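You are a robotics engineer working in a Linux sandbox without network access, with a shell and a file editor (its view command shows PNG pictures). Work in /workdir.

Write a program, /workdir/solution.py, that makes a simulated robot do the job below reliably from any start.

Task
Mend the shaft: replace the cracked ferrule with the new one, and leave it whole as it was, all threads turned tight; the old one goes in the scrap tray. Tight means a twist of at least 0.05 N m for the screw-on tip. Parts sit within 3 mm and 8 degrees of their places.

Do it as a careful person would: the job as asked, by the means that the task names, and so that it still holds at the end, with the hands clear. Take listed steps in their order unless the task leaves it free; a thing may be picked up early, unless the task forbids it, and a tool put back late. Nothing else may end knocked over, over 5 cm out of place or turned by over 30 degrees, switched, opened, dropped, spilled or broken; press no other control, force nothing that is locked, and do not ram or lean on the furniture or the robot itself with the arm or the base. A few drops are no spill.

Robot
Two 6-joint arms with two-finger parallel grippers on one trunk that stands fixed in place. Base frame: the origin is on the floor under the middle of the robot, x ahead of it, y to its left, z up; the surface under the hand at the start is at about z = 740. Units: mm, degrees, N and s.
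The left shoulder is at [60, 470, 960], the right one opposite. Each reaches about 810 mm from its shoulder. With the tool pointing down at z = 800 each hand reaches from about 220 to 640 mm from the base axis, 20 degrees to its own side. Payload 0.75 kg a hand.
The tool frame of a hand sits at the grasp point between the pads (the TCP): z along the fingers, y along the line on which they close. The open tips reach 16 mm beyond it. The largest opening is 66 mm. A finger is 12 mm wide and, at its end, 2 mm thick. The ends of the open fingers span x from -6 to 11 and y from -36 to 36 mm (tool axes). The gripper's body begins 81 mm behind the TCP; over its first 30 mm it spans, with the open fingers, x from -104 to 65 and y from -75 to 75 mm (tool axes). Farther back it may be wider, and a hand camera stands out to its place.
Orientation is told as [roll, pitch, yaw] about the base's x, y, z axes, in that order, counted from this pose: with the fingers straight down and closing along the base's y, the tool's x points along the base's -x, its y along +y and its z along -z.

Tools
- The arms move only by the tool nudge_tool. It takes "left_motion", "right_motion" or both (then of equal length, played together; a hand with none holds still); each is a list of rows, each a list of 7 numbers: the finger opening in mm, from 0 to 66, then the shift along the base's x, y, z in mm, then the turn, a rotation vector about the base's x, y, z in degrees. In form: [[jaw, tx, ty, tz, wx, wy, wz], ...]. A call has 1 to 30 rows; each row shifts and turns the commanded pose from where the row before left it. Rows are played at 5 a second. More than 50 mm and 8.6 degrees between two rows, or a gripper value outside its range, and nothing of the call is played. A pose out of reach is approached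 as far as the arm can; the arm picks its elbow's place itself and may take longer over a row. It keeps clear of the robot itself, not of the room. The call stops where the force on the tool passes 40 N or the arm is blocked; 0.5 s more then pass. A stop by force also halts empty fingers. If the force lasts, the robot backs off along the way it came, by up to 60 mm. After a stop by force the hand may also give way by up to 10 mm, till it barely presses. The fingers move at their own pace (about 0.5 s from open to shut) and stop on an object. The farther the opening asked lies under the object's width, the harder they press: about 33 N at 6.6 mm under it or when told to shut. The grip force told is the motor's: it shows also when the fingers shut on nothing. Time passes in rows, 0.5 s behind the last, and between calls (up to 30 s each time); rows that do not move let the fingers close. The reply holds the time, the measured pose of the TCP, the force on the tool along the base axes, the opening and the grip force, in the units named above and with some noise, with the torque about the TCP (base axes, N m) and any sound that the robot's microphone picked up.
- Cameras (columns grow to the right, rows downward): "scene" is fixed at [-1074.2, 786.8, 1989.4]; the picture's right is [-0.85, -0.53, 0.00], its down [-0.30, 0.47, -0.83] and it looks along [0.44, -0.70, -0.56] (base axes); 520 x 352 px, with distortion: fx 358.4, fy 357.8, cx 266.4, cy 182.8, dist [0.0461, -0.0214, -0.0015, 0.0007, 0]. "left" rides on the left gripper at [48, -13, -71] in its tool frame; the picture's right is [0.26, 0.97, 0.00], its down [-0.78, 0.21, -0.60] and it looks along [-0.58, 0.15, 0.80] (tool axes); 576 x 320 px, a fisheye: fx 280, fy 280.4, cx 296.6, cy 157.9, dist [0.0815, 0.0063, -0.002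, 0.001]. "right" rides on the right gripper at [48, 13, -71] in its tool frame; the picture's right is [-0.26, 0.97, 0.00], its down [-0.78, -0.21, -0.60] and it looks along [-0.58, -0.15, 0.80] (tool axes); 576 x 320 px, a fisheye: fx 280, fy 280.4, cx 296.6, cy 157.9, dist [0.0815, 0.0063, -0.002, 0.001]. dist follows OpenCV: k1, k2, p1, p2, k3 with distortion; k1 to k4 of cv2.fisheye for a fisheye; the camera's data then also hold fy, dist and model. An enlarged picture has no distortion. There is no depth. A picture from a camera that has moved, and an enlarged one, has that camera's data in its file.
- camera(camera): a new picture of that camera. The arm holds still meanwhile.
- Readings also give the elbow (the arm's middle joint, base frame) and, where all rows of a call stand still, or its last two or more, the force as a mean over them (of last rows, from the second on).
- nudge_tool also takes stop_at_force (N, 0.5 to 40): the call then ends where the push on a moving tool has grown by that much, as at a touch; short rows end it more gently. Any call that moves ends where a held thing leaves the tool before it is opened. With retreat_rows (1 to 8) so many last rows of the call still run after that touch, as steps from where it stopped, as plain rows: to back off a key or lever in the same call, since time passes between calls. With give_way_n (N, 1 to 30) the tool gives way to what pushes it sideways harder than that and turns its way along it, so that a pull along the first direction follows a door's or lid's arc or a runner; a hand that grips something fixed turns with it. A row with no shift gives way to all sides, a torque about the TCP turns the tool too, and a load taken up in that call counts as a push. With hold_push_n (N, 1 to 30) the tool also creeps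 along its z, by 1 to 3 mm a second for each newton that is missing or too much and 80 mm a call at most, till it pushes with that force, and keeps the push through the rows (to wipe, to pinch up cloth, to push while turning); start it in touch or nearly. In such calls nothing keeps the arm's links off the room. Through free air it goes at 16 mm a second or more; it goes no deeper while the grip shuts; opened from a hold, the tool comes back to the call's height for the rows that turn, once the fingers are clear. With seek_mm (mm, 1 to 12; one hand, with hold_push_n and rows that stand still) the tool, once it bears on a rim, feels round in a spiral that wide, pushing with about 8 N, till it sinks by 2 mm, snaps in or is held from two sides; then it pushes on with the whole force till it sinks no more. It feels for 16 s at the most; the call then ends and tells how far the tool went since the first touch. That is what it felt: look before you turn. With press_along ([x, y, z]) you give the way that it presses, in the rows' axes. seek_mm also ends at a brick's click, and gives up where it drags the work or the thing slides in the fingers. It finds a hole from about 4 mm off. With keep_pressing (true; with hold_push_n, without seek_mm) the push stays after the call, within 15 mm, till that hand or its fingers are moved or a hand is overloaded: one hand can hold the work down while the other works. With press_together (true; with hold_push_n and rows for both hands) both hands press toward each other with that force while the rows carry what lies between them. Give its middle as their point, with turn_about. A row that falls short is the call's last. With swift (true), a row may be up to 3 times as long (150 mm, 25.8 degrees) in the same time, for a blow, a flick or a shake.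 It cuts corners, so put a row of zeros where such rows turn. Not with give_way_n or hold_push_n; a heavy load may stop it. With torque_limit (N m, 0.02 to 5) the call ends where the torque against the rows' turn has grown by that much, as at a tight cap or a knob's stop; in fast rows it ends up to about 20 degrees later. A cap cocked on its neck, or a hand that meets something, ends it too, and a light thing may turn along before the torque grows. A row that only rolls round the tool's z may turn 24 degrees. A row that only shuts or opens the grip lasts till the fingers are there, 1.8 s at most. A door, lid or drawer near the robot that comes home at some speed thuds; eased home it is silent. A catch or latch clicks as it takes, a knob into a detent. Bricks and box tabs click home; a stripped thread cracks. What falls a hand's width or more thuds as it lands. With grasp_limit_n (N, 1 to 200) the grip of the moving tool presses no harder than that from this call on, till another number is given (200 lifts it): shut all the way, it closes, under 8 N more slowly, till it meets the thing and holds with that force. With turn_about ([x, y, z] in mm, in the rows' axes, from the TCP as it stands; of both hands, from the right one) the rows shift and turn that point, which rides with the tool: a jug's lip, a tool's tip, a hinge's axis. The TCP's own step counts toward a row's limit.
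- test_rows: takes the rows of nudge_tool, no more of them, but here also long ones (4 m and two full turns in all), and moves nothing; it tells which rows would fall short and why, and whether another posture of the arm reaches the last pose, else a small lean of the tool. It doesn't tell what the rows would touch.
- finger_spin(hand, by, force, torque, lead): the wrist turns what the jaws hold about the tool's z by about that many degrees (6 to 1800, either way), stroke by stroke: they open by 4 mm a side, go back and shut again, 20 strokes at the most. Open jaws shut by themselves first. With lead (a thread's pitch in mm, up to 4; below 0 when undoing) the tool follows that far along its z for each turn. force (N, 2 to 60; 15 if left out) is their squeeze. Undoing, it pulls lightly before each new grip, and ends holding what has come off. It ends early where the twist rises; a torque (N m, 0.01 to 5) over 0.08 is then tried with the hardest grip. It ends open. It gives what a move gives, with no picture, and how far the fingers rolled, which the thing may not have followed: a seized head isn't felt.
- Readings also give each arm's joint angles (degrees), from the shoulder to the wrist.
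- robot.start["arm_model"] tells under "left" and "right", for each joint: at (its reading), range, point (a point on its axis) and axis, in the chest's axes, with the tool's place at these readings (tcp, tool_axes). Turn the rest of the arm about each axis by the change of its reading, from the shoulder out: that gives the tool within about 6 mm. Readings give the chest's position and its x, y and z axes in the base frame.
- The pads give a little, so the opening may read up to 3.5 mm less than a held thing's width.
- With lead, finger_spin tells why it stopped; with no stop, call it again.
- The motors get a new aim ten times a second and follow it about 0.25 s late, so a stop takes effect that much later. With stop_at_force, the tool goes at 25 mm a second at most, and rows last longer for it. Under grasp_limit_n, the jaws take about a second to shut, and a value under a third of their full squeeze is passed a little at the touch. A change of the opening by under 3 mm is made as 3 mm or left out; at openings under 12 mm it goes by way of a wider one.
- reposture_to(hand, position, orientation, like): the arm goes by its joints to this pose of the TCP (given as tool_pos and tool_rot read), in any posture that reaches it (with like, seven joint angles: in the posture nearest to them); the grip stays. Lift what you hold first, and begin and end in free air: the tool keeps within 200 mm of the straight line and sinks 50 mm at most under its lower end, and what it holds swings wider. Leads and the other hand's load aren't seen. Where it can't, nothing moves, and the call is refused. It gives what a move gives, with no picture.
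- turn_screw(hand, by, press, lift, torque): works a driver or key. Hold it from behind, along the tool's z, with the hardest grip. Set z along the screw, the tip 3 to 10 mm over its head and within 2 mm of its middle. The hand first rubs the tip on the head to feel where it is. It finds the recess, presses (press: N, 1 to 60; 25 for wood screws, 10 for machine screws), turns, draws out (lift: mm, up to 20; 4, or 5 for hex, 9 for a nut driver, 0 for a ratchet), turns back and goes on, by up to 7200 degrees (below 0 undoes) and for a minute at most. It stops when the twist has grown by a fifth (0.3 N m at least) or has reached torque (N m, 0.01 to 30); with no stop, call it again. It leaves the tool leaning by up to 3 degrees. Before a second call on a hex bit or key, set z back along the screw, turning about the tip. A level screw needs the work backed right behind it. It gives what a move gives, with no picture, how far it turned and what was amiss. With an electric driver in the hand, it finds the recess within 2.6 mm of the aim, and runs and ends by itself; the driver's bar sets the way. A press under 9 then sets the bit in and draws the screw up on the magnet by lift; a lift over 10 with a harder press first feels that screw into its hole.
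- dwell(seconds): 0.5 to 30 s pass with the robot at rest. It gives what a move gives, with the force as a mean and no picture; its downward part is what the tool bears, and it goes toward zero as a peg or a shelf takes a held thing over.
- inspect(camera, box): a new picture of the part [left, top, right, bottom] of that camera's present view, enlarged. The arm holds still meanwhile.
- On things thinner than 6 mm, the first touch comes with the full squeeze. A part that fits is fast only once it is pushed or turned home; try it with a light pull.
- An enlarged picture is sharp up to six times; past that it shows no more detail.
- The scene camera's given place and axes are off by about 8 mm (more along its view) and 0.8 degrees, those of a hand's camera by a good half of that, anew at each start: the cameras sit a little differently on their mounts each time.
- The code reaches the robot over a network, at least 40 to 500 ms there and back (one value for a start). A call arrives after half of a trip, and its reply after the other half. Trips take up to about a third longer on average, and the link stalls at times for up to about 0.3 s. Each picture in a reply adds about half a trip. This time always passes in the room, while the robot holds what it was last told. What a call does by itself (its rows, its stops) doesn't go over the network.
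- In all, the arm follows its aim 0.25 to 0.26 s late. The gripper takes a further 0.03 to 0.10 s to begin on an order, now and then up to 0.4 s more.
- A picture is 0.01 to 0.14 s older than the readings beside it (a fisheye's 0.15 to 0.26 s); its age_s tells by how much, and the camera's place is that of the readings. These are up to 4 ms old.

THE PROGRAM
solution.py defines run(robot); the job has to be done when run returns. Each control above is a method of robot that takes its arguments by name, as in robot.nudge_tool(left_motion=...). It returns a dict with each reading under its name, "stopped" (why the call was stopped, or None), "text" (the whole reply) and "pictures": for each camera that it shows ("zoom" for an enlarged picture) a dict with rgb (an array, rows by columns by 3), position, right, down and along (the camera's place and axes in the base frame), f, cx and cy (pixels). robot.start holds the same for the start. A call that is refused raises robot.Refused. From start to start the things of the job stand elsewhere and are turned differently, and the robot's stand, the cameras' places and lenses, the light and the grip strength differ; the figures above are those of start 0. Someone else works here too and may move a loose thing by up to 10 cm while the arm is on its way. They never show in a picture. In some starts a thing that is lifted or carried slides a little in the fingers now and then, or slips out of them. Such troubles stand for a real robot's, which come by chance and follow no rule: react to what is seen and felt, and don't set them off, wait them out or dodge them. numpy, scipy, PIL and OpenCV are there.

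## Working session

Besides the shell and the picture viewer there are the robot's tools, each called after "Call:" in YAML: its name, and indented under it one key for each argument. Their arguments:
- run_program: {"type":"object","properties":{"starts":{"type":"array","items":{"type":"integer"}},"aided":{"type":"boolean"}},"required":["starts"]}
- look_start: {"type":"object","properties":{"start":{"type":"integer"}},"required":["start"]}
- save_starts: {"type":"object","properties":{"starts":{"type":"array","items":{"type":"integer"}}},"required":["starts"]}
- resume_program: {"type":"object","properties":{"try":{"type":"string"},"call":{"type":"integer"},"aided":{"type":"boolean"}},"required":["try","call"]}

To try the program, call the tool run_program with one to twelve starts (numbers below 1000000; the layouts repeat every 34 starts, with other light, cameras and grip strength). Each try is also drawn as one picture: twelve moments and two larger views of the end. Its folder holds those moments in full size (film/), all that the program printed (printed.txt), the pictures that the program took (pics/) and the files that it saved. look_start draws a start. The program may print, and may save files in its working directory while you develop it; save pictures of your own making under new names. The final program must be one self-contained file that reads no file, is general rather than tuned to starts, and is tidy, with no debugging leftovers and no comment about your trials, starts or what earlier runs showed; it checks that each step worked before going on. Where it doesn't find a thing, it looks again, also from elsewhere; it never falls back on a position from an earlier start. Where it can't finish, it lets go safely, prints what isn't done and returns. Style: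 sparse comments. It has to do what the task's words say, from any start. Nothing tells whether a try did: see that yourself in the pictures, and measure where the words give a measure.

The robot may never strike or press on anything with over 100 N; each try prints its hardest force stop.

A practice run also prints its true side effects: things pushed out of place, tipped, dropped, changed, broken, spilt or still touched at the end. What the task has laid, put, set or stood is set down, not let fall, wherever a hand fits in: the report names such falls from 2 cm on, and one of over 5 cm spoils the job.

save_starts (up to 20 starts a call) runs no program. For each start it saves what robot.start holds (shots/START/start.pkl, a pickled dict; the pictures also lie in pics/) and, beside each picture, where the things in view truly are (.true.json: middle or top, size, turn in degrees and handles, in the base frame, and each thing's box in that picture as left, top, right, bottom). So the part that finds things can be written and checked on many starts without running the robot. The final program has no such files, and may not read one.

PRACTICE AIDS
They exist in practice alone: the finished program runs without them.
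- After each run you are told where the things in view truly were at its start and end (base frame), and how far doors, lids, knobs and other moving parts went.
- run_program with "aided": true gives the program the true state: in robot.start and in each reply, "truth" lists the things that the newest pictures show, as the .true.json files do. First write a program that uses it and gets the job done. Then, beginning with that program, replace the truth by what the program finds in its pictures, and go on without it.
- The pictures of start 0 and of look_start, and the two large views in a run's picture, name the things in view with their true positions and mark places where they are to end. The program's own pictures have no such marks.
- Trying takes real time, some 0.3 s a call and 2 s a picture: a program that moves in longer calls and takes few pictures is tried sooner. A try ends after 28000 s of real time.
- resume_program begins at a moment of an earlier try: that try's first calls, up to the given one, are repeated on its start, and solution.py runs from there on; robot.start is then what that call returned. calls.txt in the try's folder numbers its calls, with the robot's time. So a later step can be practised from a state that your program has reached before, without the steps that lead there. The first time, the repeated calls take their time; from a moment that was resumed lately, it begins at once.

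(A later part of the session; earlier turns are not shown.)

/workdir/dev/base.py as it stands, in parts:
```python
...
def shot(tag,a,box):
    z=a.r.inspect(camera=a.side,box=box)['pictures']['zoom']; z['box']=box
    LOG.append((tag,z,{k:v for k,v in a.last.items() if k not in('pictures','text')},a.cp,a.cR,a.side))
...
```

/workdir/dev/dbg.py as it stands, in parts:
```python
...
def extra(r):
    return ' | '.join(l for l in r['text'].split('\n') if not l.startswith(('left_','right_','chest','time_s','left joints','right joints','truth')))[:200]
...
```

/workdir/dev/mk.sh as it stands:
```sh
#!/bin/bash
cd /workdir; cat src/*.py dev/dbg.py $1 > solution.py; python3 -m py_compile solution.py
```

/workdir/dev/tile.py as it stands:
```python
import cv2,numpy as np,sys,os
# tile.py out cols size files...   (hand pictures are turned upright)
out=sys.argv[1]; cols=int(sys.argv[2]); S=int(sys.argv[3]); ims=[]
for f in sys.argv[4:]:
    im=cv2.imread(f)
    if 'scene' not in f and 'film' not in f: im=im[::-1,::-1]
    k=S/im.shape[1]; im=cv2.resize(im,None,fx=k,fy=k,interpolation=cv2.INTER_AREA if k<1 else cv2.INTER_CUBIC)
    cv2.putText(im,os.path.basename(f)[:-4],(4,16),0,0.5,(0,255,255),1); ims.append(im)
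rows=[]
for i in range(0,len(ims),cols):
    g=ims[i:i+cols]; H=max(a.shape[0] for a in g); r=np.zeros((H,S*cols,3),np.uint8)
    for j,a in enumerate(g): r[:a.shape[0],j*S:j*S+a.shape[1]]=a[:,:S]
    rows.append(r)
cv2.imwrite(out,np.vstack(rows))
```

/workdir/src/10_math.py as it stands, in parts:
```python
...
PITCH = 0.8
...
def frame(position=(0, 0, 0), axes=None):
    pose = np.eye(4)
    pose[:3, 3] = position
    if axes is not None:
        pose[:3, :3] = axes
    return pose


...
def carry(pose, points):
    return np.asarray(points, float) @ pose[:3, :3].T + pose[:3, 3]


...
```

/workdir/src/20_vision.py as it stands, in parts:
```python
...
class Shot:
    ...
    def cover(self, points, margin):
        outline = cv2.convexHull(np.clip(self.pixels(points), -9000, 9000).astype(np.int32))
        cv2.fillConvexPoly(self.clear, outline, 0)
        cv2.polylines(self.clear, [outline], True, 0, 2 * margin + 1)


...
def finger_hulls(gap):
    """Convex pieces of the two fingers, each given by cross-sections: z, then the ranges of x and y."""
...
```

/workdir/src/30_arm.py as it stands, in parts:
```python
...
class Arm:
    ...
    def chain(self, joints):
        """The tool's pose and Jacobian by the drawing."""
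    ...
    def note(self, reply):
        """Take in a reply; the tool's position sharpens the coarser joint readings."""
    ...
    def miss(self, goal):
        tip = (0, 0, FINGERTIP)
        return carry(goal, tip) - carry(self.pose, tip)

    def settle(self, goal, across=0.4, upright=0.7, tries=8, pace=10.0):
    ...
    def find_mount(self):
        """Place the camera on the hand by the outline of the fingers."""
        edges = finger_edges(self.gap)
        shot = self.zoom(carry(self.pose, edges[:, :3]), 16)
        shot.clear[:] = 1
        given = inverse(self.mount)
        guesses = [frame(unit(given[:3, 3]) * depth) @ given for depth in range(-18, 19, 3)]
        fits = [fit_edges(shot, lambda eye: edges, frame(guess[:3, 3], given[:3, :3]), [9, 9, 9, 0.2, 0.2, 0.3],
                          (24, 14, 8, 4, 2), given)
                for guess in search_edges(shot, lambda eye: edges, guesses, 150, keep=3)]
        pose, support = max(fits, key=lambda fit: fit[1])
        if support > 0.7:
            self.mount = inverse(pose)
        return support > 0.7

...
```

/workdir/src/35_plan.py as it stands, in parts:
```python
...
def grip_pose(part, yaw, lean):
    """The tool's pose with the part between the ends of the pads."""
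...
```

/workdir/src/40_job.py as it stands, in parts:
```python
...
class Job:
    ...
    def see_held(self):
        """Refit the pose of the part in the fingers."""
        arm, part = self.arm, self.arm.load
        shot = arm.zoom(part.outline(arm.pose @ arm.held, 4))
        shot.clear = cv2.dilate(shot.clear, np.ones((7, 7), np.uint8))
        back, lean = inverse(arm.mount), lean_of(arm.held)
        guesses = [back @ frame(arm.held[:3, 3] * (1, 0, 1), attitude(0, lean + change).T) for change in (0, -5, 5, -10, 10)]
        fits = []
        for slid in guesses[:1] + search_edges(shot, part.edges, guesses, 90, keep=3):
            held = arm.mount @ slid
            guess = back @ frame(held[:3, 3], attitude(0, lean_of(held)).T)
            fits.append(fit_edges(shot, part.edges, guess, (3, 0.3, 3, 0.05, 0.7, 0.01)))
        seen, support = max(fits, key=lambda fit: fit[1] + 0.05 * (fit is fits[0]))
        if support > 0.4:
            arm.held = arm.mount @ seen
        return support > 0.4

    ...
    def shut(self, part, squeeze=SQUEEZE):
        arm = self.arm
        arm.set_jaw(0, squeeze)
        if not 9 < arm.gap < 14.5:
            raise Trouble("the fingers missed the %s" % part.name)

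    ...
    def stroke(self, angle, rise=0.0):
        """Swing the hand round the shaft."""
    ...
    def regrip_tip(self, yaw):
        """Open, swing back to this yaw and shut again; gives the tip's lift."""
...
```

```bash
cd /workdir && grep -E "FIND|HELD|HOLD|MOUNT|STANCE|< lower" runs/022_start6/log.txt | cut -c1-190 | sed 's/dtype=float32//; s/array//; s/  */ /g'; sed -n '/> put_on tip/,$p' runs/022_start6/log.txt | grep -vE "BLOCK|> |< " | sed 's/  */ /g' | cut -c1-170
```

```text
 MOUNT True [ 42.44 -12.64 -65.58 -31.33 -23.93 71.82]
 STANCE (0, np.float64(-163.5976396205434), np.float64(76.40236037945661)) [428.32 119.19 740. ] -3.2 [ 3.18 -0.11 0.76 1.77 -2.7 2.7 18.75 38.4 2.91]
 FIND #31 new ferrule 0.92 [374.74 118.96 750.61] tilt 0.0 (([0.19, 0.11, 0.34], ), 0.0) ERR [0.62 1.75 0.61] tilt 0 yaw 44.0
 HOLD [ 0.29 -0. 12.76] -0.02
 HELD #119 0.79 [ 0.4 -0.03 12.28] 0.48 tilt 0.49 ERR [ 0.24 -1.08 0.21] tilt 0 yaw 138.0
 HELD #122 0.88 [ 0.37 -0.06 12.27] 0.5 tilt 0.06 ERR [-0.61 1.81 1.46] tilt 1 yaw 2.0
 < lower 1.08
 HOLD [ 3.65 -0. 14.89] 9.87
 HELD #149 0.72 [ 3.86 0.01 14.44] 8.86 tilt 0.55 ERR [-0.41 -0.11 0.33] tilt 0 yaw -90.0
 HELD #152 0.7 [ 3.92 -0.01 14.31] 8.63 tilt 0.58 ERR [0.08 0.37 0.38] tilt 1 yaw -120.0
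 < lower 0.45
 HOLD [ 3.64 0. 13.02] 10.13
 HELD #178 0.86 [ 3.92 -0. 12.53] 10.55 tilt 0.98 ERR [-0.62 -0.01 -0.16] tilt 1 yaw -91.0
 HELD #181 0.92 [ 3.77 0.05 12.88] 10.73 tilt 0.25 ERR [-1.46 0.43 -0.02] tilt 0 yaw -45.0
 < lower -0.34
 FIND #195 new ferrule 0.97 [374.61 118.52 751.36] tilt 0.0 (([0.19, 0.11, 0.41], ), 0.0) ERR [0.49 1.31 1.36] tilt 0 yaw 44.0
 FIND #198 new ferrule 0.7 [373.98 118.04 750.52] tilt 0.0 (([0.19, 0.1 , 0.23], ), 0.0) ERR [-0.15 0.83 0.52] tilt 0 yaw 44.0
 FIND #200 new ferrule 0.85 [373.46 117.89 750.83] tilt 0.0 (([0.2 , 0.09, 0.09], ), 0.0) ERR [-0.66 0.68 0.83] tilt 0 yaw 44.0
 HOLD [ 5.21 0. 14.68] 25.05
 HELD #206 0.79 [ 4.64 -0.03 14.8 ] 25.29 tilt 0.08 ERR [-0.89 0.45 0.79] tilt 0 yaw 44.0
 HELD #209 0.8 [ 4.66 0. 14.8 ] 25.35 tilt 0.33 ERR [-0.22 0.56 0.23] tilt 1 yaw -1.0
 < lower 0.02
 FIND #256 collar 0.8 [494.85 207.73 742.51] tilt 0.0 (([ 0.29, -0.23, 0.03], ), 0.0) ERR [ 1.49 0.04 -1.49] tilt 0 yaw -120.0
 FIND #259 collar 0.63 [493.6 207.98 744.51] tilt 0.0 (([ 0.3 , -0.24, -0.07], ), 0.0) ERR [0.23 0.29 0.51] tilt 0 yaw -120.0
 FIND #261 collar 0.65 [493.69 207.73 743.87] tilt 0.0 (([ 0.31, -0.26, -0.19], ), 0.0) ERR [ 0.32 0.04 -0.13] tilt 0 yaw -120.0
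 HOLD [ 4.13 -0. 14.87] 12.19
 HELD #271 0.71 [ 4.44 -0.02 14.8 ] 11.23 tilt 1.04 ERR [ 1.23 -0.16 -0.23] tilt 0 yaw -121.0
 HELD #274 0.75 [ 4.44 -0.02 14.83] 11.0 tilt 0.23 ERR [-0.34 0.44 0.51] tilt 1 yaw -90.0
 < lower -0.6
 FIND #306 tip 0.87 [322.39 144.84 747.46] tilt 0.0 (([-0.21, 0.4 , -0.21], ), 0.0) ERR [-0.1 1.7 1.46] tilt 0 yaw 2.0
 FIND #309 tip 0.95 [321.98 144.66 746.69] tilt 0.0 (([-0.22, 0.41, -0.41], ), 0.0) ERR [-0.51 1.53 0.69] tilt 0 yaw 2.0
 FIND #311 tip 0.85 [321.71 144.76 746.67] tilt 0.0 (([-0.23, 0.42, -0.59], ), 0.0) ERR [-0.78 1.62 0.67] tilt 0 yaw 2.0
 HOLD [ 0.15 -0. 12.99] 0.24
 HELD #317 0.8 [ 1.06 -0.02 12.86] 0.88 tilt 1.18 ERR [-0.29 1.39 1.2 ] tilt 1 yaw 2.0
 HELD #320 0.86 [ 1.02 -0.02 12.87] 0.93 tilt 0.26 ERR [-0.52 0.09 0.27] tilt 0 yaw 139.0
 < lower 4.93
 #318 561s l [ -0.43 1.03 155.78] y77 l0.8 F [-3. 3.03 -0.59] M [-0.1, -0.03, -0.01] g 12.2 18.8 
 #319 562s l [ 1.64 0.01 129.16] y77 l0.7 F [ 0.1 -0.4 1.1] M [0.07, 0.04, -0.01] g 12.2 18.0 
 HELD #320 0.86 [ 1.02 -0.02 12.87] 0.93 tilt 0.26 ERR [-0.52 0.09 0.27] tilt 0 yaw 139.0
 #322 564s l [ 1.59 1.1 121.29] y77 l0.9 F [ 1.7 -0.6 1.5] M [-0.02, 0.06, -0.01] g 12.2 18.0 
 #323 565s l [ 0.97 1.37 120.18] y76 l0.9 F [ 2.7 -1.7 -0.4] M [-0.01, -0.04, -0.02] g 12.2 17.8 
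 #324 566s l [ 0.54 1.08 120.37] y76 l1.0 F [ 2.1 -1. -0.4] M [-0.06, 0.01, -0.01] g 12.2 17.8 
 #326 568s l [ 0.06 1.33 118.82] y76 l0.8 F [ 0.9 -1.1 1. ] M [0.07, 0.02, 0.03] g 12.2 17.9 
 #327 569s l [ 0.1 0.79 116.87] y76 l1.0 F [-3.8 3.7 -0.5] M [-0.06, -0.03, -0.02] g 12.2 18.1 
 #328 570s l [ -0.19 1.01 116.86] y76 l1.0 F [ 3. -1.9 -1.4] M [0.0, 0.03, -0.02] g 12.2 18.4 
 #329 572s l [ 0.16 0.85 115.82] y76 l0.8 F [-0.3 0.2 9.2] M [0.09, 0.08, 0.03] g 12.2 17.9 
 #330 579s l [ -0.68 0.39 115.52] y-164 l-0.5 F [-1.5 1.4 0.9] M [-0.02, -0.11, -0.01] g 12.2 17.9 
 #331 580s l [ -0.44 0.55 115.51] y-164 l-0.5 F [ 0.7 -0.6 0.2] M [0.07, 0.07, -0.04] g 23.2 0.1 
 #332 586s l [ -0.84 0.89 115.59] y76 l0.9 F [-0.5 1.9 -1.5] M [-0.05, 0.0, -0.01] g 23.2 0.0 
 LIFT #333 tip 4.94 sup 0.64 ERR [0. 0. 0.94] tilt 0 yaw -100.0
 #334 588s l [ -0.65 0.06 113.86] y76 l0.2 F [ 3.4 -3.4 -1.2] M [0.04, 0.05, -0.03] g 23.2 0.1 
 #335 589s l [ -0.33 0.34 113.96] y76 l0.2 F [ 0.8 -1.6 -1.3] M [-0.01, -0.03, -0.04] g 23.2 0.0 
 #336 590s l [ -0.21 0.02 114.57] y76 l0.1 F [ 0.1 0.5 -1.6] M [-0.06, -0.06, 0.0] g 23.2 0.0 
 #337 592s l [ -0.1 0.08 114.87] y76 l0.0 F [ 0.5 -1.1 1.4] M [0.0, -0.07, -0.05] g 12.2 16.6 
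 #338 598s l [ -0.44 -0.24 114.59] y-164 l0.1 F [-0.7 0.6 0.1] M [-0.01, -0.04, -0.01] g 12.2 15.9 
 #339 600s l [ -0.25 -0.36 114.7 ] y-164 l0.1 F [ 1.1 -0.2 -0.7] M [0.03, 0.02, 0.01] g 23.2 0.1 
 #340 606s l [ 0.55 -0.73 116.83] y76 l-0.2 F [ 1.1 -0.2 -0.2] M [0.03, 0.02, -0.01] g 23.2 0.1 
 LIFT #341 tip 4.4 sup 0.74 ERR [0. 0. 0.4] tilt 0 yaw 21.0
 #342 608s l [ 0.32 0.09 116.54] y76 l-0.1 F [-0.1 -0.2 1.3] M [0.03, 0.04, -0.03] g 23.2 0.0 
 #343 609s l [ -0.12 0.99 115.48] y77 l0.1 F [-2. 1.7 0.2] M [0.02, 0.05, 0.04] g 23.2 0.1 
 #344 610s l [ 0.42 0.64 115.29] y77 l0.1 F [0.3 0.5 1.3] M [0.02, 0.08, 0.04] g 23.2 0.0 
 #345 612s l [ -0.14 0.38 115.2 ] y76 l0.0 F [-0.6 -0.6 0.5] M [-0.01, 0.04, -0.02] g 12.2 16.4 
 #346 618s l [ -0.33 0.2 115.07] y-163 l0.0 F [ 0.7 -0.8 0.4] M [0.05, 0.08, 0.03] g 12.2 16.8 
 #347 620s l [ 0.06 -0.33 115. ] y-163 l-0.0 F [-0.4 -0.5 0.6] M [0.04, 0.04, 0.02] g 23.2 0.1 
 #348 626s l [ 0.02 -0.89 115.06] y76 l-0.2 F [-1. -0.1 0. ] M [0.04, -0.01, -0.05] g 23.2 0.2 
 LIFT #349 tip 3.84 sup 0.69 ERR [0. 0. 0.84] tilt 0 yaw 142.0
 #350 628s l [ -0.28 -0.25 114.92] y76 l-0.2 F [ 0.7 -0.1 -0.2] M [0.08, 0.03, -0.02] g 23.2 0.0 
 #351 629s l [ -0.37 -0.15 114.82] y76 l-0.1 F [-0.7 0. -1.4] M [0.06, 0.06, -0.04] g 12.2 16.4 
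 #352 636s l [ 0.07 0.69 114.4 ] y-163 l0.1 F [-1.2 1.5 0.6] M [0.02, 0.03, 0.03] g 12.2 16.5 
 #353 637s l [ 0.81 0.18 114.43] y-163 l0.0 F [ 1.7 -2.4 0.1] M [0.06, 0.06, -0.01] g 23.2 0.1 
 #354 644s l [ 0.78 -0.34 114.95] y76 l-0.3 F [ 0.9 -2.4 -0.2] M [0.05, 0.03, 0.0] g 23.2 0.0 
 LIFT #355 tip 3.25 sup 0.62 ERR [0. 0. 0.25] tilt 0 yaw -99.0
 #356 645s l [ 0.93 0.38 114.04] y77 l-0.1 F [-0.1 0.6 0.6] M [-0.03, -0.03, 0.01] g 23.2 0.0 
 #357 646s l [ 0.46 0.67 113.29] y77 l0.1 F [-2.6 2.9 -0.2] M [-0.06, -0.05, -0.01] g 23.2 0.1 
 #358 647s l [ -0.42 -0.23 113.02] y76 l-0.1 F [-1. 0.1 5.7] M [0.08, 0.06, -0.02] g 12.4 15.2 
 #359 654s l [ -0.08 0.19 112.9 ] y-163 l0.0 F [-1.5 0.6 -0.6] M [-0.04, -0.05, 0.01] g 12.2 16.8 
 #360 656s l [ 0.36 -0.18 113.21] y-164 l-0.0 F [ 1.4 -0.5 0. ] M [0.03, 0.04, -0.04] g 23.2 0.1 
 #361 662s l [ 0.54 -0.86 113.18] y76 l-0.2 F [ 0. -0.2 -0.8] M [-0.03, -0.09, -0.01] g 23.2 0.0 
 LIFT #362 tip 2.75 sup 0.64 ERR [0. 0. 0.75] tilt 0 yaw 22.0
 #363 664s l [ -0.95 0.89 111.21] y76 l-0.0 F [ 4.6 -3.7 -0.7] M [0.03, 0.1, -0.03] g 23.2 0.1 
 #364 665s l [ 0.53 -0.55 114.26] y76 l-0.2 F [ 0.1 0.8 -1.6] M [-0.06, -0.05, 0.01] g 23.2 0.1 
 #365 666s l [ 0.66 -0.69 114.56] y76 l-0.2 F [ 1.3 -1.4 -0.6] M [-0.03, -0.01, -0.02] g 23.2 0.1 
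 #366 667s l [ 0.77 -1.09 114.56] y76 l-0.2 F [ 1.4 -1.4 0.7] M [0.03, 0.09, -0.03] g 23.2 0.0 
 #367 669s l [ 0.17 0.14 114.49] y76 l0.1 F [-0.4 0.1 0.1] M [-0.11, -0.03, 0.04] g 23.2 0.0 
 #368 669s l [ -0.33 0.17 114.27] y76 l0.2 F [-0.3 0.3 5. ] M [0.09, 0.12, -0.02] g 12.4 15.7 
 #369 676s l [ -0.2 0.57 113.67] y-163 l-0.1 F [-0.4 -0.5 0.9] M [-0.02, 0.02, 0.01] g 12.2 16.4 
 #370 677s l [ -0.09 0.9 113.86] y-164 l-0.1 F [ 1.4 -1.3 0.8] M [0.03, 0.07, 0.01] g 23.2 0.0 
 #371 684s l [ -0.24 1.75 112.65] y76 l0.4 F [ 0.2 -0.5 -0.2] M [-0.01, -0.02, -0.01] g 23.2 0.1 
 LIFT #372 tip 2.22 sup 0.66 ERR [0. 0. 1.22] tilt 0 yaw 143.0
 #373 685s l [ 0.6 0.09 112.11] y76 l0.1 F [-3.4 3. -0.4] M [-0.06, -0.06, -0.06] g 23.2 0.1 
 #374 686s l [ -0.6 -0.26 111.97] y76 l0.2 F [ 0.2 -0.7 -0.5] M [0.01, 0.07, 0.01] g 12.2 16.5 
 #375 693s l [ 0.71 0.91 111.59] y-163 l-0.2 F [ 3.6 -2. 4.1] M [0.04, 0.05, 0.0] g 12.2 16.1 
 #376 694s l [ -0.08 2.03 111.33] y-163 l-0.2 F [-0.2 0.8 -0.5] M [-0.09, -0.05, 0.0] g 23.2 0.1 
 #377 701s l [ -0.26 2.66 110.61] y76 l0.5 F [ 1.7 -0.9 0.3] M [0.03, 0.07, 0.02] g 23.2 0.1 
 LIFT #378 tip 1.67 sup 0.68 ERR [0. 0. 0.67] tilt 0 yaw -95.0
 #379 702s l [ -0.18 1.59 111.24] y76 l0.3 F [-3. 2.3 -0.1] M [-0.04, -0.06, 0.0] g 23.2 0.0 
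 #380 704s l [ -0.82 0.15 111.69] y76 l-0.0 F [-3.4 2.9 -0.2] M [-0.05, -0.07, -0.01] g 23.2 0.0 
 #381 705s l [ -0.73 -0.52 112.6 ] y76 l-0.2 F [ 0.6 0.2 -0.4] M [0.06, 0.04, 0.03] g 23.2 0.0 
 #382 706s l [ 0.18 0.62 111.47] y76 l0.1 F [ 0.3 0.3 -0.6] M [-0.09, -0.04, 0.0] g 23.2 0.0 
 #383 707s l [ -0.24 0.53 111.19] y76 l0.0 F [-0.7 0.7 0.7] M [0.07, 0.04, 0.01] g 12.4 16.5 
 #384 714s l [ -0.23 0.53 110.8 ] y-163 l-0.1 F [-0.6 -0.6 0.1] M [0.01, -0.04, 0.0] g 12.4 16.1 
 #385 715s l [ 0.02 0.16 109.82] y-163 l-0.2 F [ 2.6 -2.3 -0.1] M [0.03, 0.07, -0.01] g 23.2 0.1 
 #386 722s l [ -0.76 0.8 108.63] y76 l-0.1 F [ 0.1 -1.5 -0.3] M [0.03, 0.08, 0.07] g 23.2 0.1 
 LIFT #387 tip 1.08 sup 0.63 ERR [0. 0. 1.08] tilt 0 yaw 26.0
 #388 723s l [ 0.07 0.47 110.66] y76 l-0.1 F [-2.3 2. -0.6] M [-0.08, -0.03, -0.02] g 23.2 0.0 
 #389 724s l [ 0.15 0.34 112.14] y77 l0.1 F [-2.5 2.8 0.2] M [-0.03, -0.08, 0.01] g 23.2 0.1 
 #390 726s l [ -0.25 0.12 112.04] y77 l0.0 F [ 1.7 -0.7 0.6] M [0.01, 0.06, 0.01] g 12.2 15.6 
 #391 732s l [ 0.16 0.54 111.82] y-163 l0.1 F [0. 0.3 1.5] M [-0.02, 0.03, 0.06] g 12.2 16.2 
 #392 734s l [ 0.51 0.2 111.92] y-163 l-0.1 F [ 0.5 -0.1 0.4] M [0.02, 0.03, -0.02] g 23.2 0.0 
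 #393 740s l [ 0.43 0.05 111.35] y76 l-0.0 F [ 2.1 -3. 0.3] M [0.03, 0.02, 0.02] g 23.2 0.1 
 LIFT #394 tip 0.7 sup 0.56 ERR [0. 0. 0.7] tilt 0 yaw 147.0
 #395 742s l [ -0.29 -0.24 111.49] y76 l-0.1 F [ 0.3 -1. 1.4] M [0.07, 0.05, 0.01] g 12.4 14.9 
 #396 748s l [ -2.42 -0.44 111.53] y-163 l0.2 F [-4.3 2.7 0.8] M [-0.02, -0.01, 0.1] g 12.4 17.2 
 #397 750s l [ -1.97 -1.03 111.65] y-163 l0.1 F [ 2.8 -2.7 -0.4] M [0.05, 0.06, 0.01] g 23.2 0.1 
 #398 756s l [ -2.41 -1.45 111.57] y76 l-0.1 F [-0.7 1.1 0.6] M [-0.06, -0.04, -0.01] g 23.2 0.1 
 LIFT #399 tip 0.61 sup 0.64 ERR [0. 0. 0.61] tilt 0 yaw 123.0
 #400 758s l [ -0.89 -0.51 111.46] y77 l-0.1 F [ 0.5 -0.5 1.1] M [0.01, 0.04, 0.02] g 23.2 0.1 
 #401 759s l [ -0.2 0.66 111.24] y77 l-0.1 F [ 0. -0.5 0. ] M [-0.01, 0.06, 0.03] g 23.2 0.0 
 #402 760s l [ -0.29 1. 111.22] y77 l0.1 F [-0.3 0.3 1.3] M [0.03, 0.05, 0.0] g 12.2 15.7 
 #403 767s l [ -0.61 0.43 111.34] y-163 l0.0 F [ 1.1 -1.3 5. ] M [0.09, 0.1, 0.1] g 12.4 16.4 
 #404 768s l [ -0.09 0.62 111.44] y-163 l-0.1 F [-1. 1.3 0.3] M [-0.05, -0.08, 0.0] g 23.2 0.2 
 #405 775s l [ 0.11 -0.05 111.57] y76 l-0.1 F [ 1.1 -0.5 -0.4] M [-0.03, -0.05, 0.01] g 23.2 0.1 
 LIFT #406 tip 0.68 sup 0.56 ERR [0. 0. 0.68] tilt 0 yaw 121.0
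 #407 777s l [ -0.29 0.25 111.17] y76 l0.0 F [-0.3 0.9 1.8] M [0.06, 0.06, 0.08] g 12.2 15.3 
 #408 781s l [ -6.36 8.94 111.06] y-57 l-2.2 F [-2. 2. 5.8] M [-0.01, -0.04, 0.0] g 0.0 23.8 stopped in row 17 (left hand): the held thing left the tool; the commanded po
 TROUBLE the left arm stopped: stopped in row 17 (left hand): the held thing left the tool; the commanded pose is now the measured one
```

View /workdir/runs/022_start6/film.png

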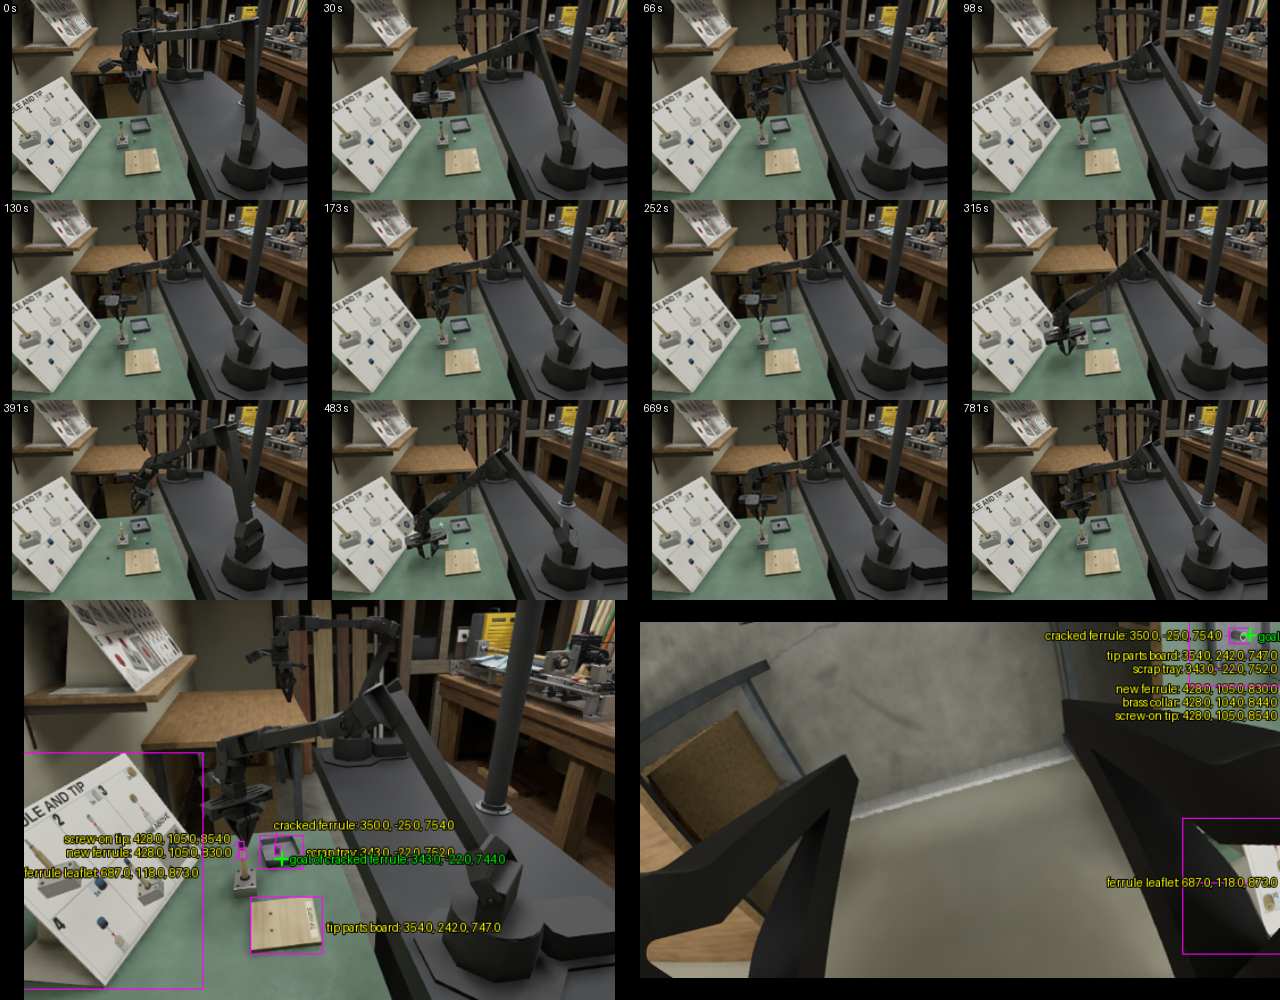

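```bash
cd /workdir; R=runs/022_start6; ls $R/v*.jpg | wc -l; grep LIFT $R/log.txt | head -16 | cut -c1-80;  python3 dev/tile.py view/m.png 3 620 $R/v399_lift.jpg $R/v333_lift.jpg $R/v320_held.jpg $R/v311_find.jpg $R/v274_held.jpg $R/v209_held.jpg
```

```text
48
    LIFT #34 tip 0.05 sup 0.93 ERR [0.   0.   0.05] tilt 0 yaw -90.0
    LIFT #42 tip 0.56 sup 0.88 ERR [0.   0.   0.56] tilt 0 yaw 139.0
    LIFT #47 tip 0.94 sup 0.78 ERR [ 0.    0.   -0.06] tilt 0 yaw 19.0
    LIFT #53 tip 1.47 sup 0.86 ERR [0.   0.   0.47] tilt 0 yaw -103.0
    LIFT #63 tip 1.69 sup 0.79 ERR [ 0.    0.   -0.31] tilt 0 yaw 137.0
    LIFT #71 tip 2.23 sup 0.78 ERR [ 0.    0.   -0.77] tilt 0 yaw 19.0
    LIFT #76 tip 2.75 sup 0.78 ERR [ 0.    0.   -0.25] tilt 0 yaw -102.0
    LIFT #86 tip 3.32 sup 0.77 ERR [ 0.    0.   -0.68] tilt 0 yaw 138.0
    LIFT #96 tip 3.79 sup 0.78 ERR [ 0.    0.   -0.21] tilt 0 yaw 19.0
    LIFT #105 tip 4.36 sup 0.78 ERR [ 0.    0.   -0.64] tilt 0 yaw -102.0
    LIFT #116 tip None sup 0.43 ERR [ 0.  0. -8.] tilt 0 yaw 138.0
   LIFT #134 collar -0.19 sup 0.63 ERR [ 0.    0.   -0.19] tilt 0 yaw -90.0
   LIFT #164 cracked ferrule -0.22 sup 0.63 ERR [ 0.    0.   -0.22] tilt 0 yaw -
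  LIFT #253 new ferrule 0.18 sup 0.74 ERR [0.   0.   0.18] tilt 0 yaw -1.0
  LIFT #303 collar -0.24 sup 0.72 ERR [ 0.06  1.   -0.24] tilt 0 yaw -91.0
    LIFT #333 tip 4.94 sup 0.64 ERR [0.   0.   0.94] tilt 0 yaw -100.0
```

View /workdir/view/m.png

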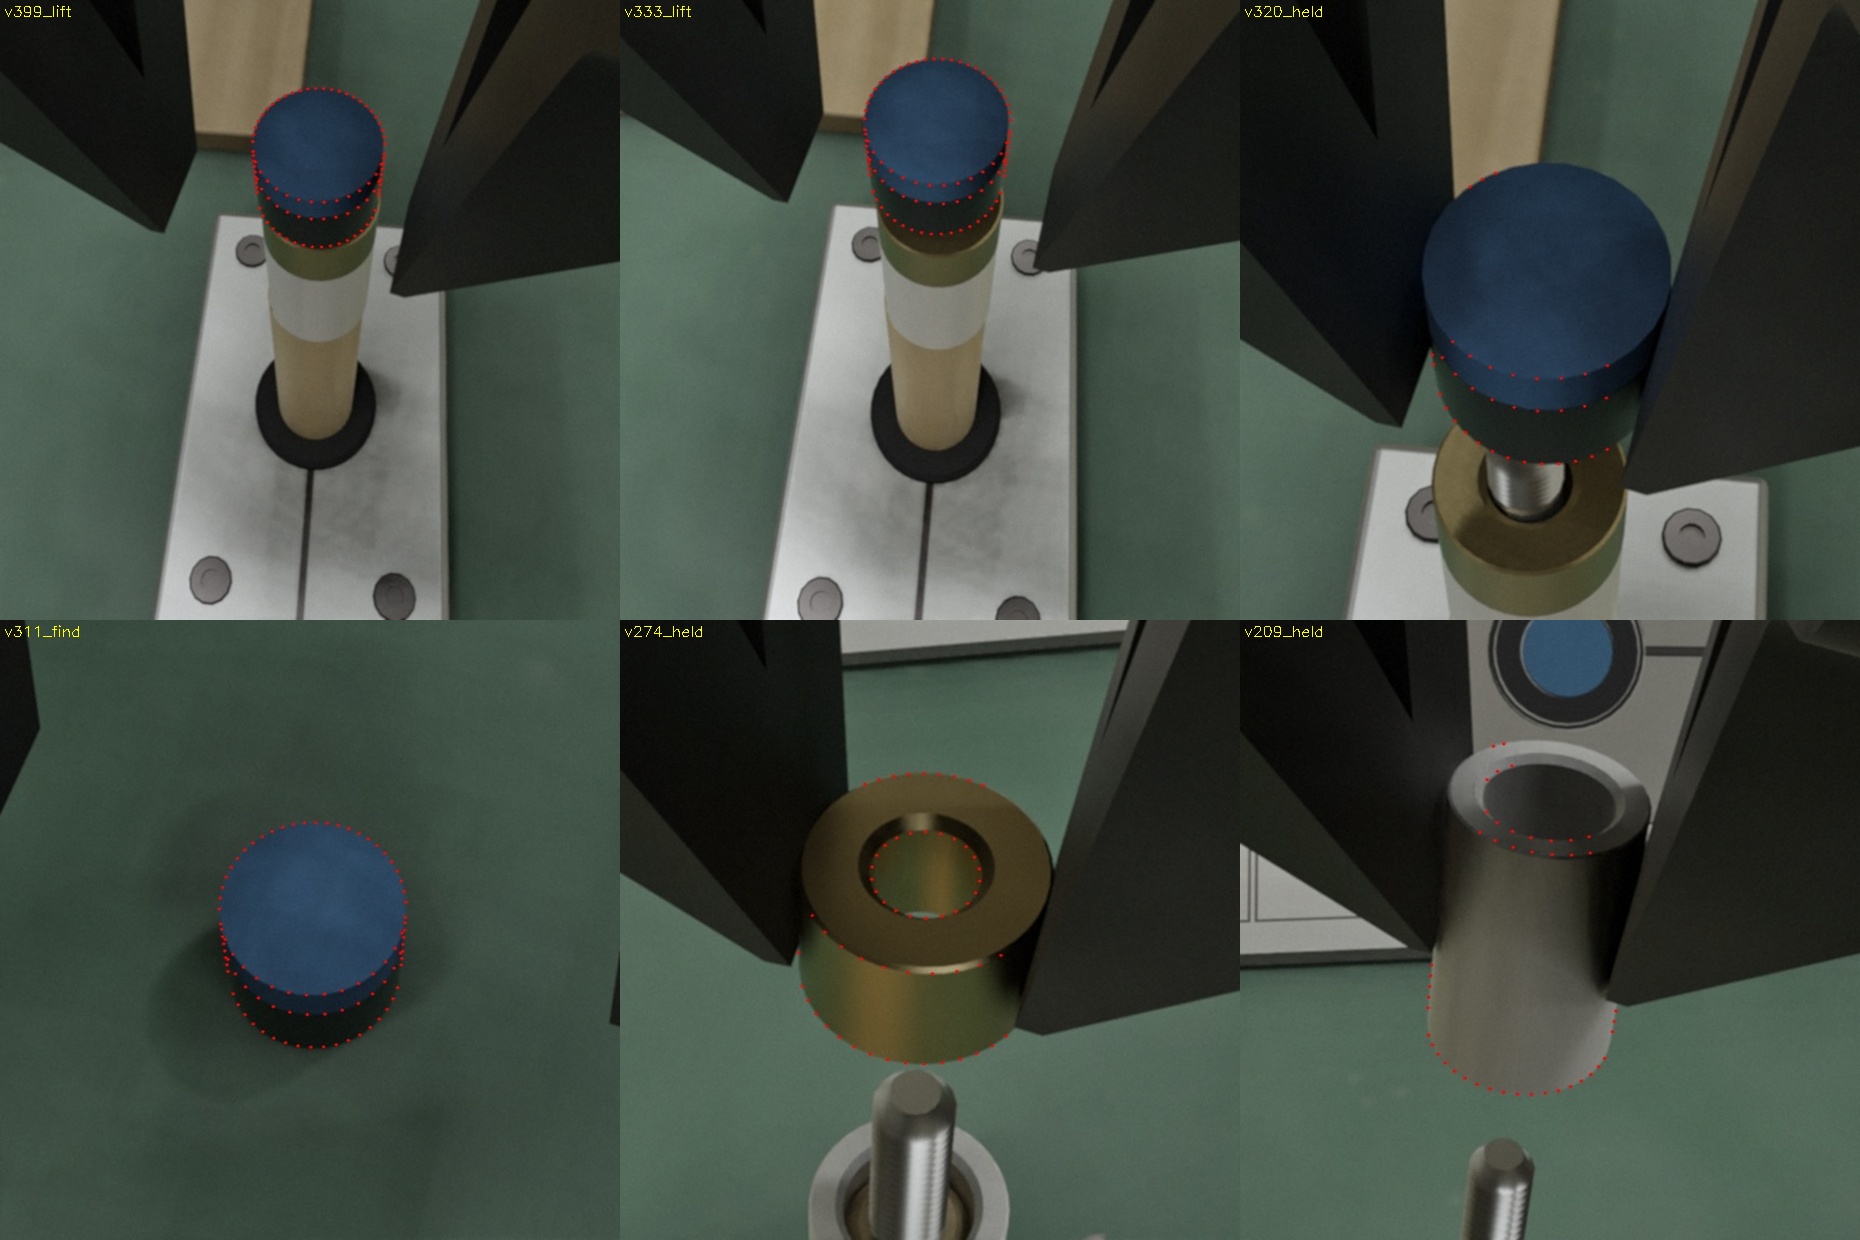

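```bash
cd /workdir && python3 - <<'EOF'
p='src/40_job.py'; s=open(p).read()
s=s.replace('''        shot.clear = cv2.dilate(shot.clear, np.ones((7, 7), np.uint8))
''','''        shot.clear[:] = 1
        for hull in finger_hulls(arm.gap)[:2]:
            shot.cover(carry(arm.pose, hull), 1)
''')
open(p,'w').write(s)
EOF
cat > dev/exp6.py <<'EOF'
def screw_on(self):
    arm, tip = self.arm, self.tip
    lean, first, last = self.stance; print('stance',self.stance)
    def felt(n):
        out=[np.array(arm.reply[arm.side+'_moment'])@-arm.chain(arm.joints)[0][:3,2]]
        for i in range(n):
            arm.note(arm.robot.dwell(seconds=.5)); out.append(np.array(arm.reply[arm.side+'_moment'])@-arm.chain(arm.joints)[0][:3,2])
        return np.array(out),round(np.mean(out),3)
    lift=5; tight=False
    for k in range(int(4000 / (last - first))):
        if lift>1.6:
            self.stroke(first - last, -PITCH * (last - first) / 360)
            if k<3: print('free',*felt(6))
        else:
            n=int((last-first)/36)
            for i in range(n):
                self.stroke((first-last)/n); f=felt(3)
                if f[1]>.06: print('tight',*f); tight=True; break
        lift = self.regrip_tip(last)
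        if tight: break
        self.shut(tip)
    print(arm.reply.keys())
    for force in (20,28,200,200):
        arm.settle(grip_pose(tip,last,lean)@frame((-3*(1-lean/25),0,0)),.5,.8)
        self.shut(tip,force)
        for i in range(2):
            self.stroke(-20); print(force,arm.reply[arm.side+'_grasp_force'],*felt(8),arm.miss(grip_pose(tip,last,lean)),extra(arm.reply))
        print(self.regrip_tip(last),_R[0].truth['screw-on tip']['yaw'])
Job.screw_on=screw_on
EOF
dev/mk.sh dev/exp6.py
```

```text
(no output)
```

Call:
run_program:
  starts: [6,0]
  aided: true

```text
start 6: the program ran to its end; ended at 540 s after 314 calls; force stops 0; side effects: fr new is still touched; picture: runs/023_start6/film.png
truly, at the start (base frame, mm): new ferrule middle [374.0, 100.0, 750.0], turned 44.0 degrees; screw-on tip middle [428.0, 105.0, 854.0], turned -90.0 degrees; cracked ferrule middle [428.0, 105.0, 830.0], turned -90.0 degrees; scrap top [343.0, -21.0, 744.0], turned -83.0 degrees; tip parts board middle [354.0, 242.0, 747.0], turned -90.0 degrees; scrap tray middle [343.0, -21.0, 752.0], turned -83.0 degrees; ferrule leaflet middle [687.0, 118.0, 873.0], turned -106.0 degrees; green tip tin middle [388.0, 500.0, 749.0], turned -90.0 degrees
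truly, at the end (base frame, mm): new ferrule middle [428.0, 105.0, 836.0], turned -3.0 degrees; brass collar middle [322.0, 129.0, 744.0], turned -120.0 degrees; screw-on tip middle [475.0, 204.0, 746.0], turned -13.0 degrees; cracked ferrule middle [349.0, -23.0, 754.0], turned -52.0 degrees; scrap top [343.0, -22.0, 744.0], turned -83.0 degrees; scrap tray middle [343.0, -22.0, 752.0], turned -83.0 degrees; tip parts board middle [354.0, 242.0, 747.0], turned -90.0 degrees; ferrule leaflet middle [687.0, 118.0, 873.0], turned -106.0 degrees; green tip tin middle [388.0, 500.0, 749.0], turned -90.0 degrees
truly, parts that move: card box right back ear turns from 90 (shut) to 0 (open) degrees: 0 at the start, 0 to 0 on the way, 0 at the end; card box right side turns from 90 (shut) to 0 (open) degrees: 0 at the start, 0 to 0 on the way, 0 at the end; card box right lid wing turns from 90 (shut) to 0 (open) degrees: 0 at the start, 0 to 0 on the way, 0 at the end; card box right front ear turns from 90 (shut) to 0 (open) degrees: -0 at the start, -0 to -0 on the way, -0 at the end
#314 trouble: the new ferrule does not go onto the shaft
Traceback (most recent call last):
  File "solution.py", line 1449, in run
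    try: _run(_R[0])
         ~~~~^^^^^^^
  File "solution.py", line 1362, in run
    Job(robot).work()
    ~~~~~~~~~~~~~~~^^
  File "solution.py", line 1402, in g
    try: r=f(self,*a,**k)
           ~^^^^^^^^^^^^^
  File "solution.py", line 1357, in work
    self.fit(part)
    ~~~~~~~~^^^^^^
  File "solution.py", line 1402, in g
    try: r=f(self,*a,**k)
           ~^^^^^^^^^^^^^
  File "solution.py", line 1340, in fit
    lift = self.put_on(part)
  File "solution.py", line 1402, in g
    try: r=f(self,*a,**k)
           ~^^^^^^^^^^^^^
  File "solution.py", line 1293, in put_on
    raise Trouble("the %s does not go onto the shaft" % part.name)
<run_path>.Trouble: the new ferrule does not go onto the shaft

calls 314 sim 540.3 cpu 15

start 0: the program ran to its end; ended at 512 s after 274 calls; force stops 0; side effects: none; picture: runs/023_start0/film.png
truly, at the start (base frame, mm): new ferrule middle [288.0, 162.0, 759.0], turned 49.0 degrees; brass collar middle [428.0, 5.0, 844.0], turned -90.0 degrees; screw-on tip middle [428.0, 5.0, 854.0], turned -90.0 degrees; cracked ferrule middle [428.0, 5.0, 830.0], turned -90.0 degrees; scrap top [363.0, -125.0, 744.0], turned -48.0 degrees; tip parts board middle [322.0, 110.0, 747.0], turned -99.0 degrees; scrap tray middle [363.0, -125.0, 752.0], turned -48.0 degrees; ferrule leaflet middle [628.0, 43.0, 873.0], turned -85.0 degrees; green tip tin middle [388.0, 400.0, 749.0], turned -90.0 degrees
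truly, at the end (base frame, mm): new ferrule middle [288.0, 162.0, 759.0], turned 49.0 degrees; brass collar middle [304.0, -4.0, 744.0], turned 34.0 degrees; screw-on tip middle [444.0, 111.0, 746.0], turned -79.0 degrees; cracked ferrule middle [428.0, 5.0, 830.0], turned -81.0 degrees; scrap top [363.0, -125.0, 744.0], turned -48.0 degrees; scrap tray middle [363.0, -125.0, 752.0], turned -48.0 degrees; tip parts board middle [322.0, 110.0, 747.0], turned -99.0 degrees; ferrule leaflet middle [628.0, 43.0, 873.0], turned -85.0 degrees; green tip tin middle [388.0, 400.0, 749.0], turned -90.0 degrees
truly, parts that move: card box right front ear turns from 90 (shut) to 0 (open) degrees: -0 at the start, -0 to -0 on the way, -0 at the end; card box right side turns from 90 (shut) to 0 (open) degrees: 0 at the start, 0 to 0 on the way, 0 at the end; card box right back ear turns from 90 (shut) to 0 (open) degrees: 0 at the start, 0 to 0 on the way, 0 at the end; card box right lid wing turns from 90 (shut) to 0 (open) degrees: 0 at the start, 0 to 0 on the way, 0 at the end; card box back wall turns from 90 (shut) to 0 (open) degrees: -0 at the start, -0 to -0 on the way, -0 at the end; card box lid turns from 90 (shut) to 0 (open) degrees: -0 at the start, -0 to -0 on the way, -0 at the end; card box lid flap turns from 90 (shut) to 0 (open) degrees: 0 at the start, 0 to 0 on the way, 0 at the end
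#274 trouble: the cracked ferrule is not on the shaft
 File "solution.py", line 1449, in run
    try: _run(_R[0])
         ~~~~^^^^^^^
  File "solution.py", line 1362, in run
    Job(robot).work()
    ~~~~~~~~~~~~~~~^^
  File "solution.py", line 1402, in g
    try: r=f(self,*a,**k)
           ~^^^^^^^^^^^^^
  File "solution.py", line 1355, in work
    self.take_off(part)
    ~~~~~~~~~~~~~^^^^^^
  File "solution.py", line 1402, in g
    try: r=f(self,*a,**k)
           ~^^^^^^^^^^^^^
  File "solution.py", line 1332, in take_off
    self.reach_on_shaft(part, bearing(tool[:, 1]) - 90, lean_of(inverse(tool)))
    ~~~~~~~~~~~~~~~~~~~^^^^^^^^^^^^^^^^^^^^^^^^^^^^^^^^^^^^^^^^^^^^^^^^^^^^^^^^
  File "solution.py", line 1402, in g
    try: r=f(self,*a,**k)
           ~^^^^^^^^^^^^^
  File "solution.py", line 1194, in reach_on_shaft
    raise Trouble("the %s is not on the shaft" % part.name)
<run_path>.Trouble: the cracked ferrule is not on the shaft

calls 274 sim 511.9 cpu 15
```

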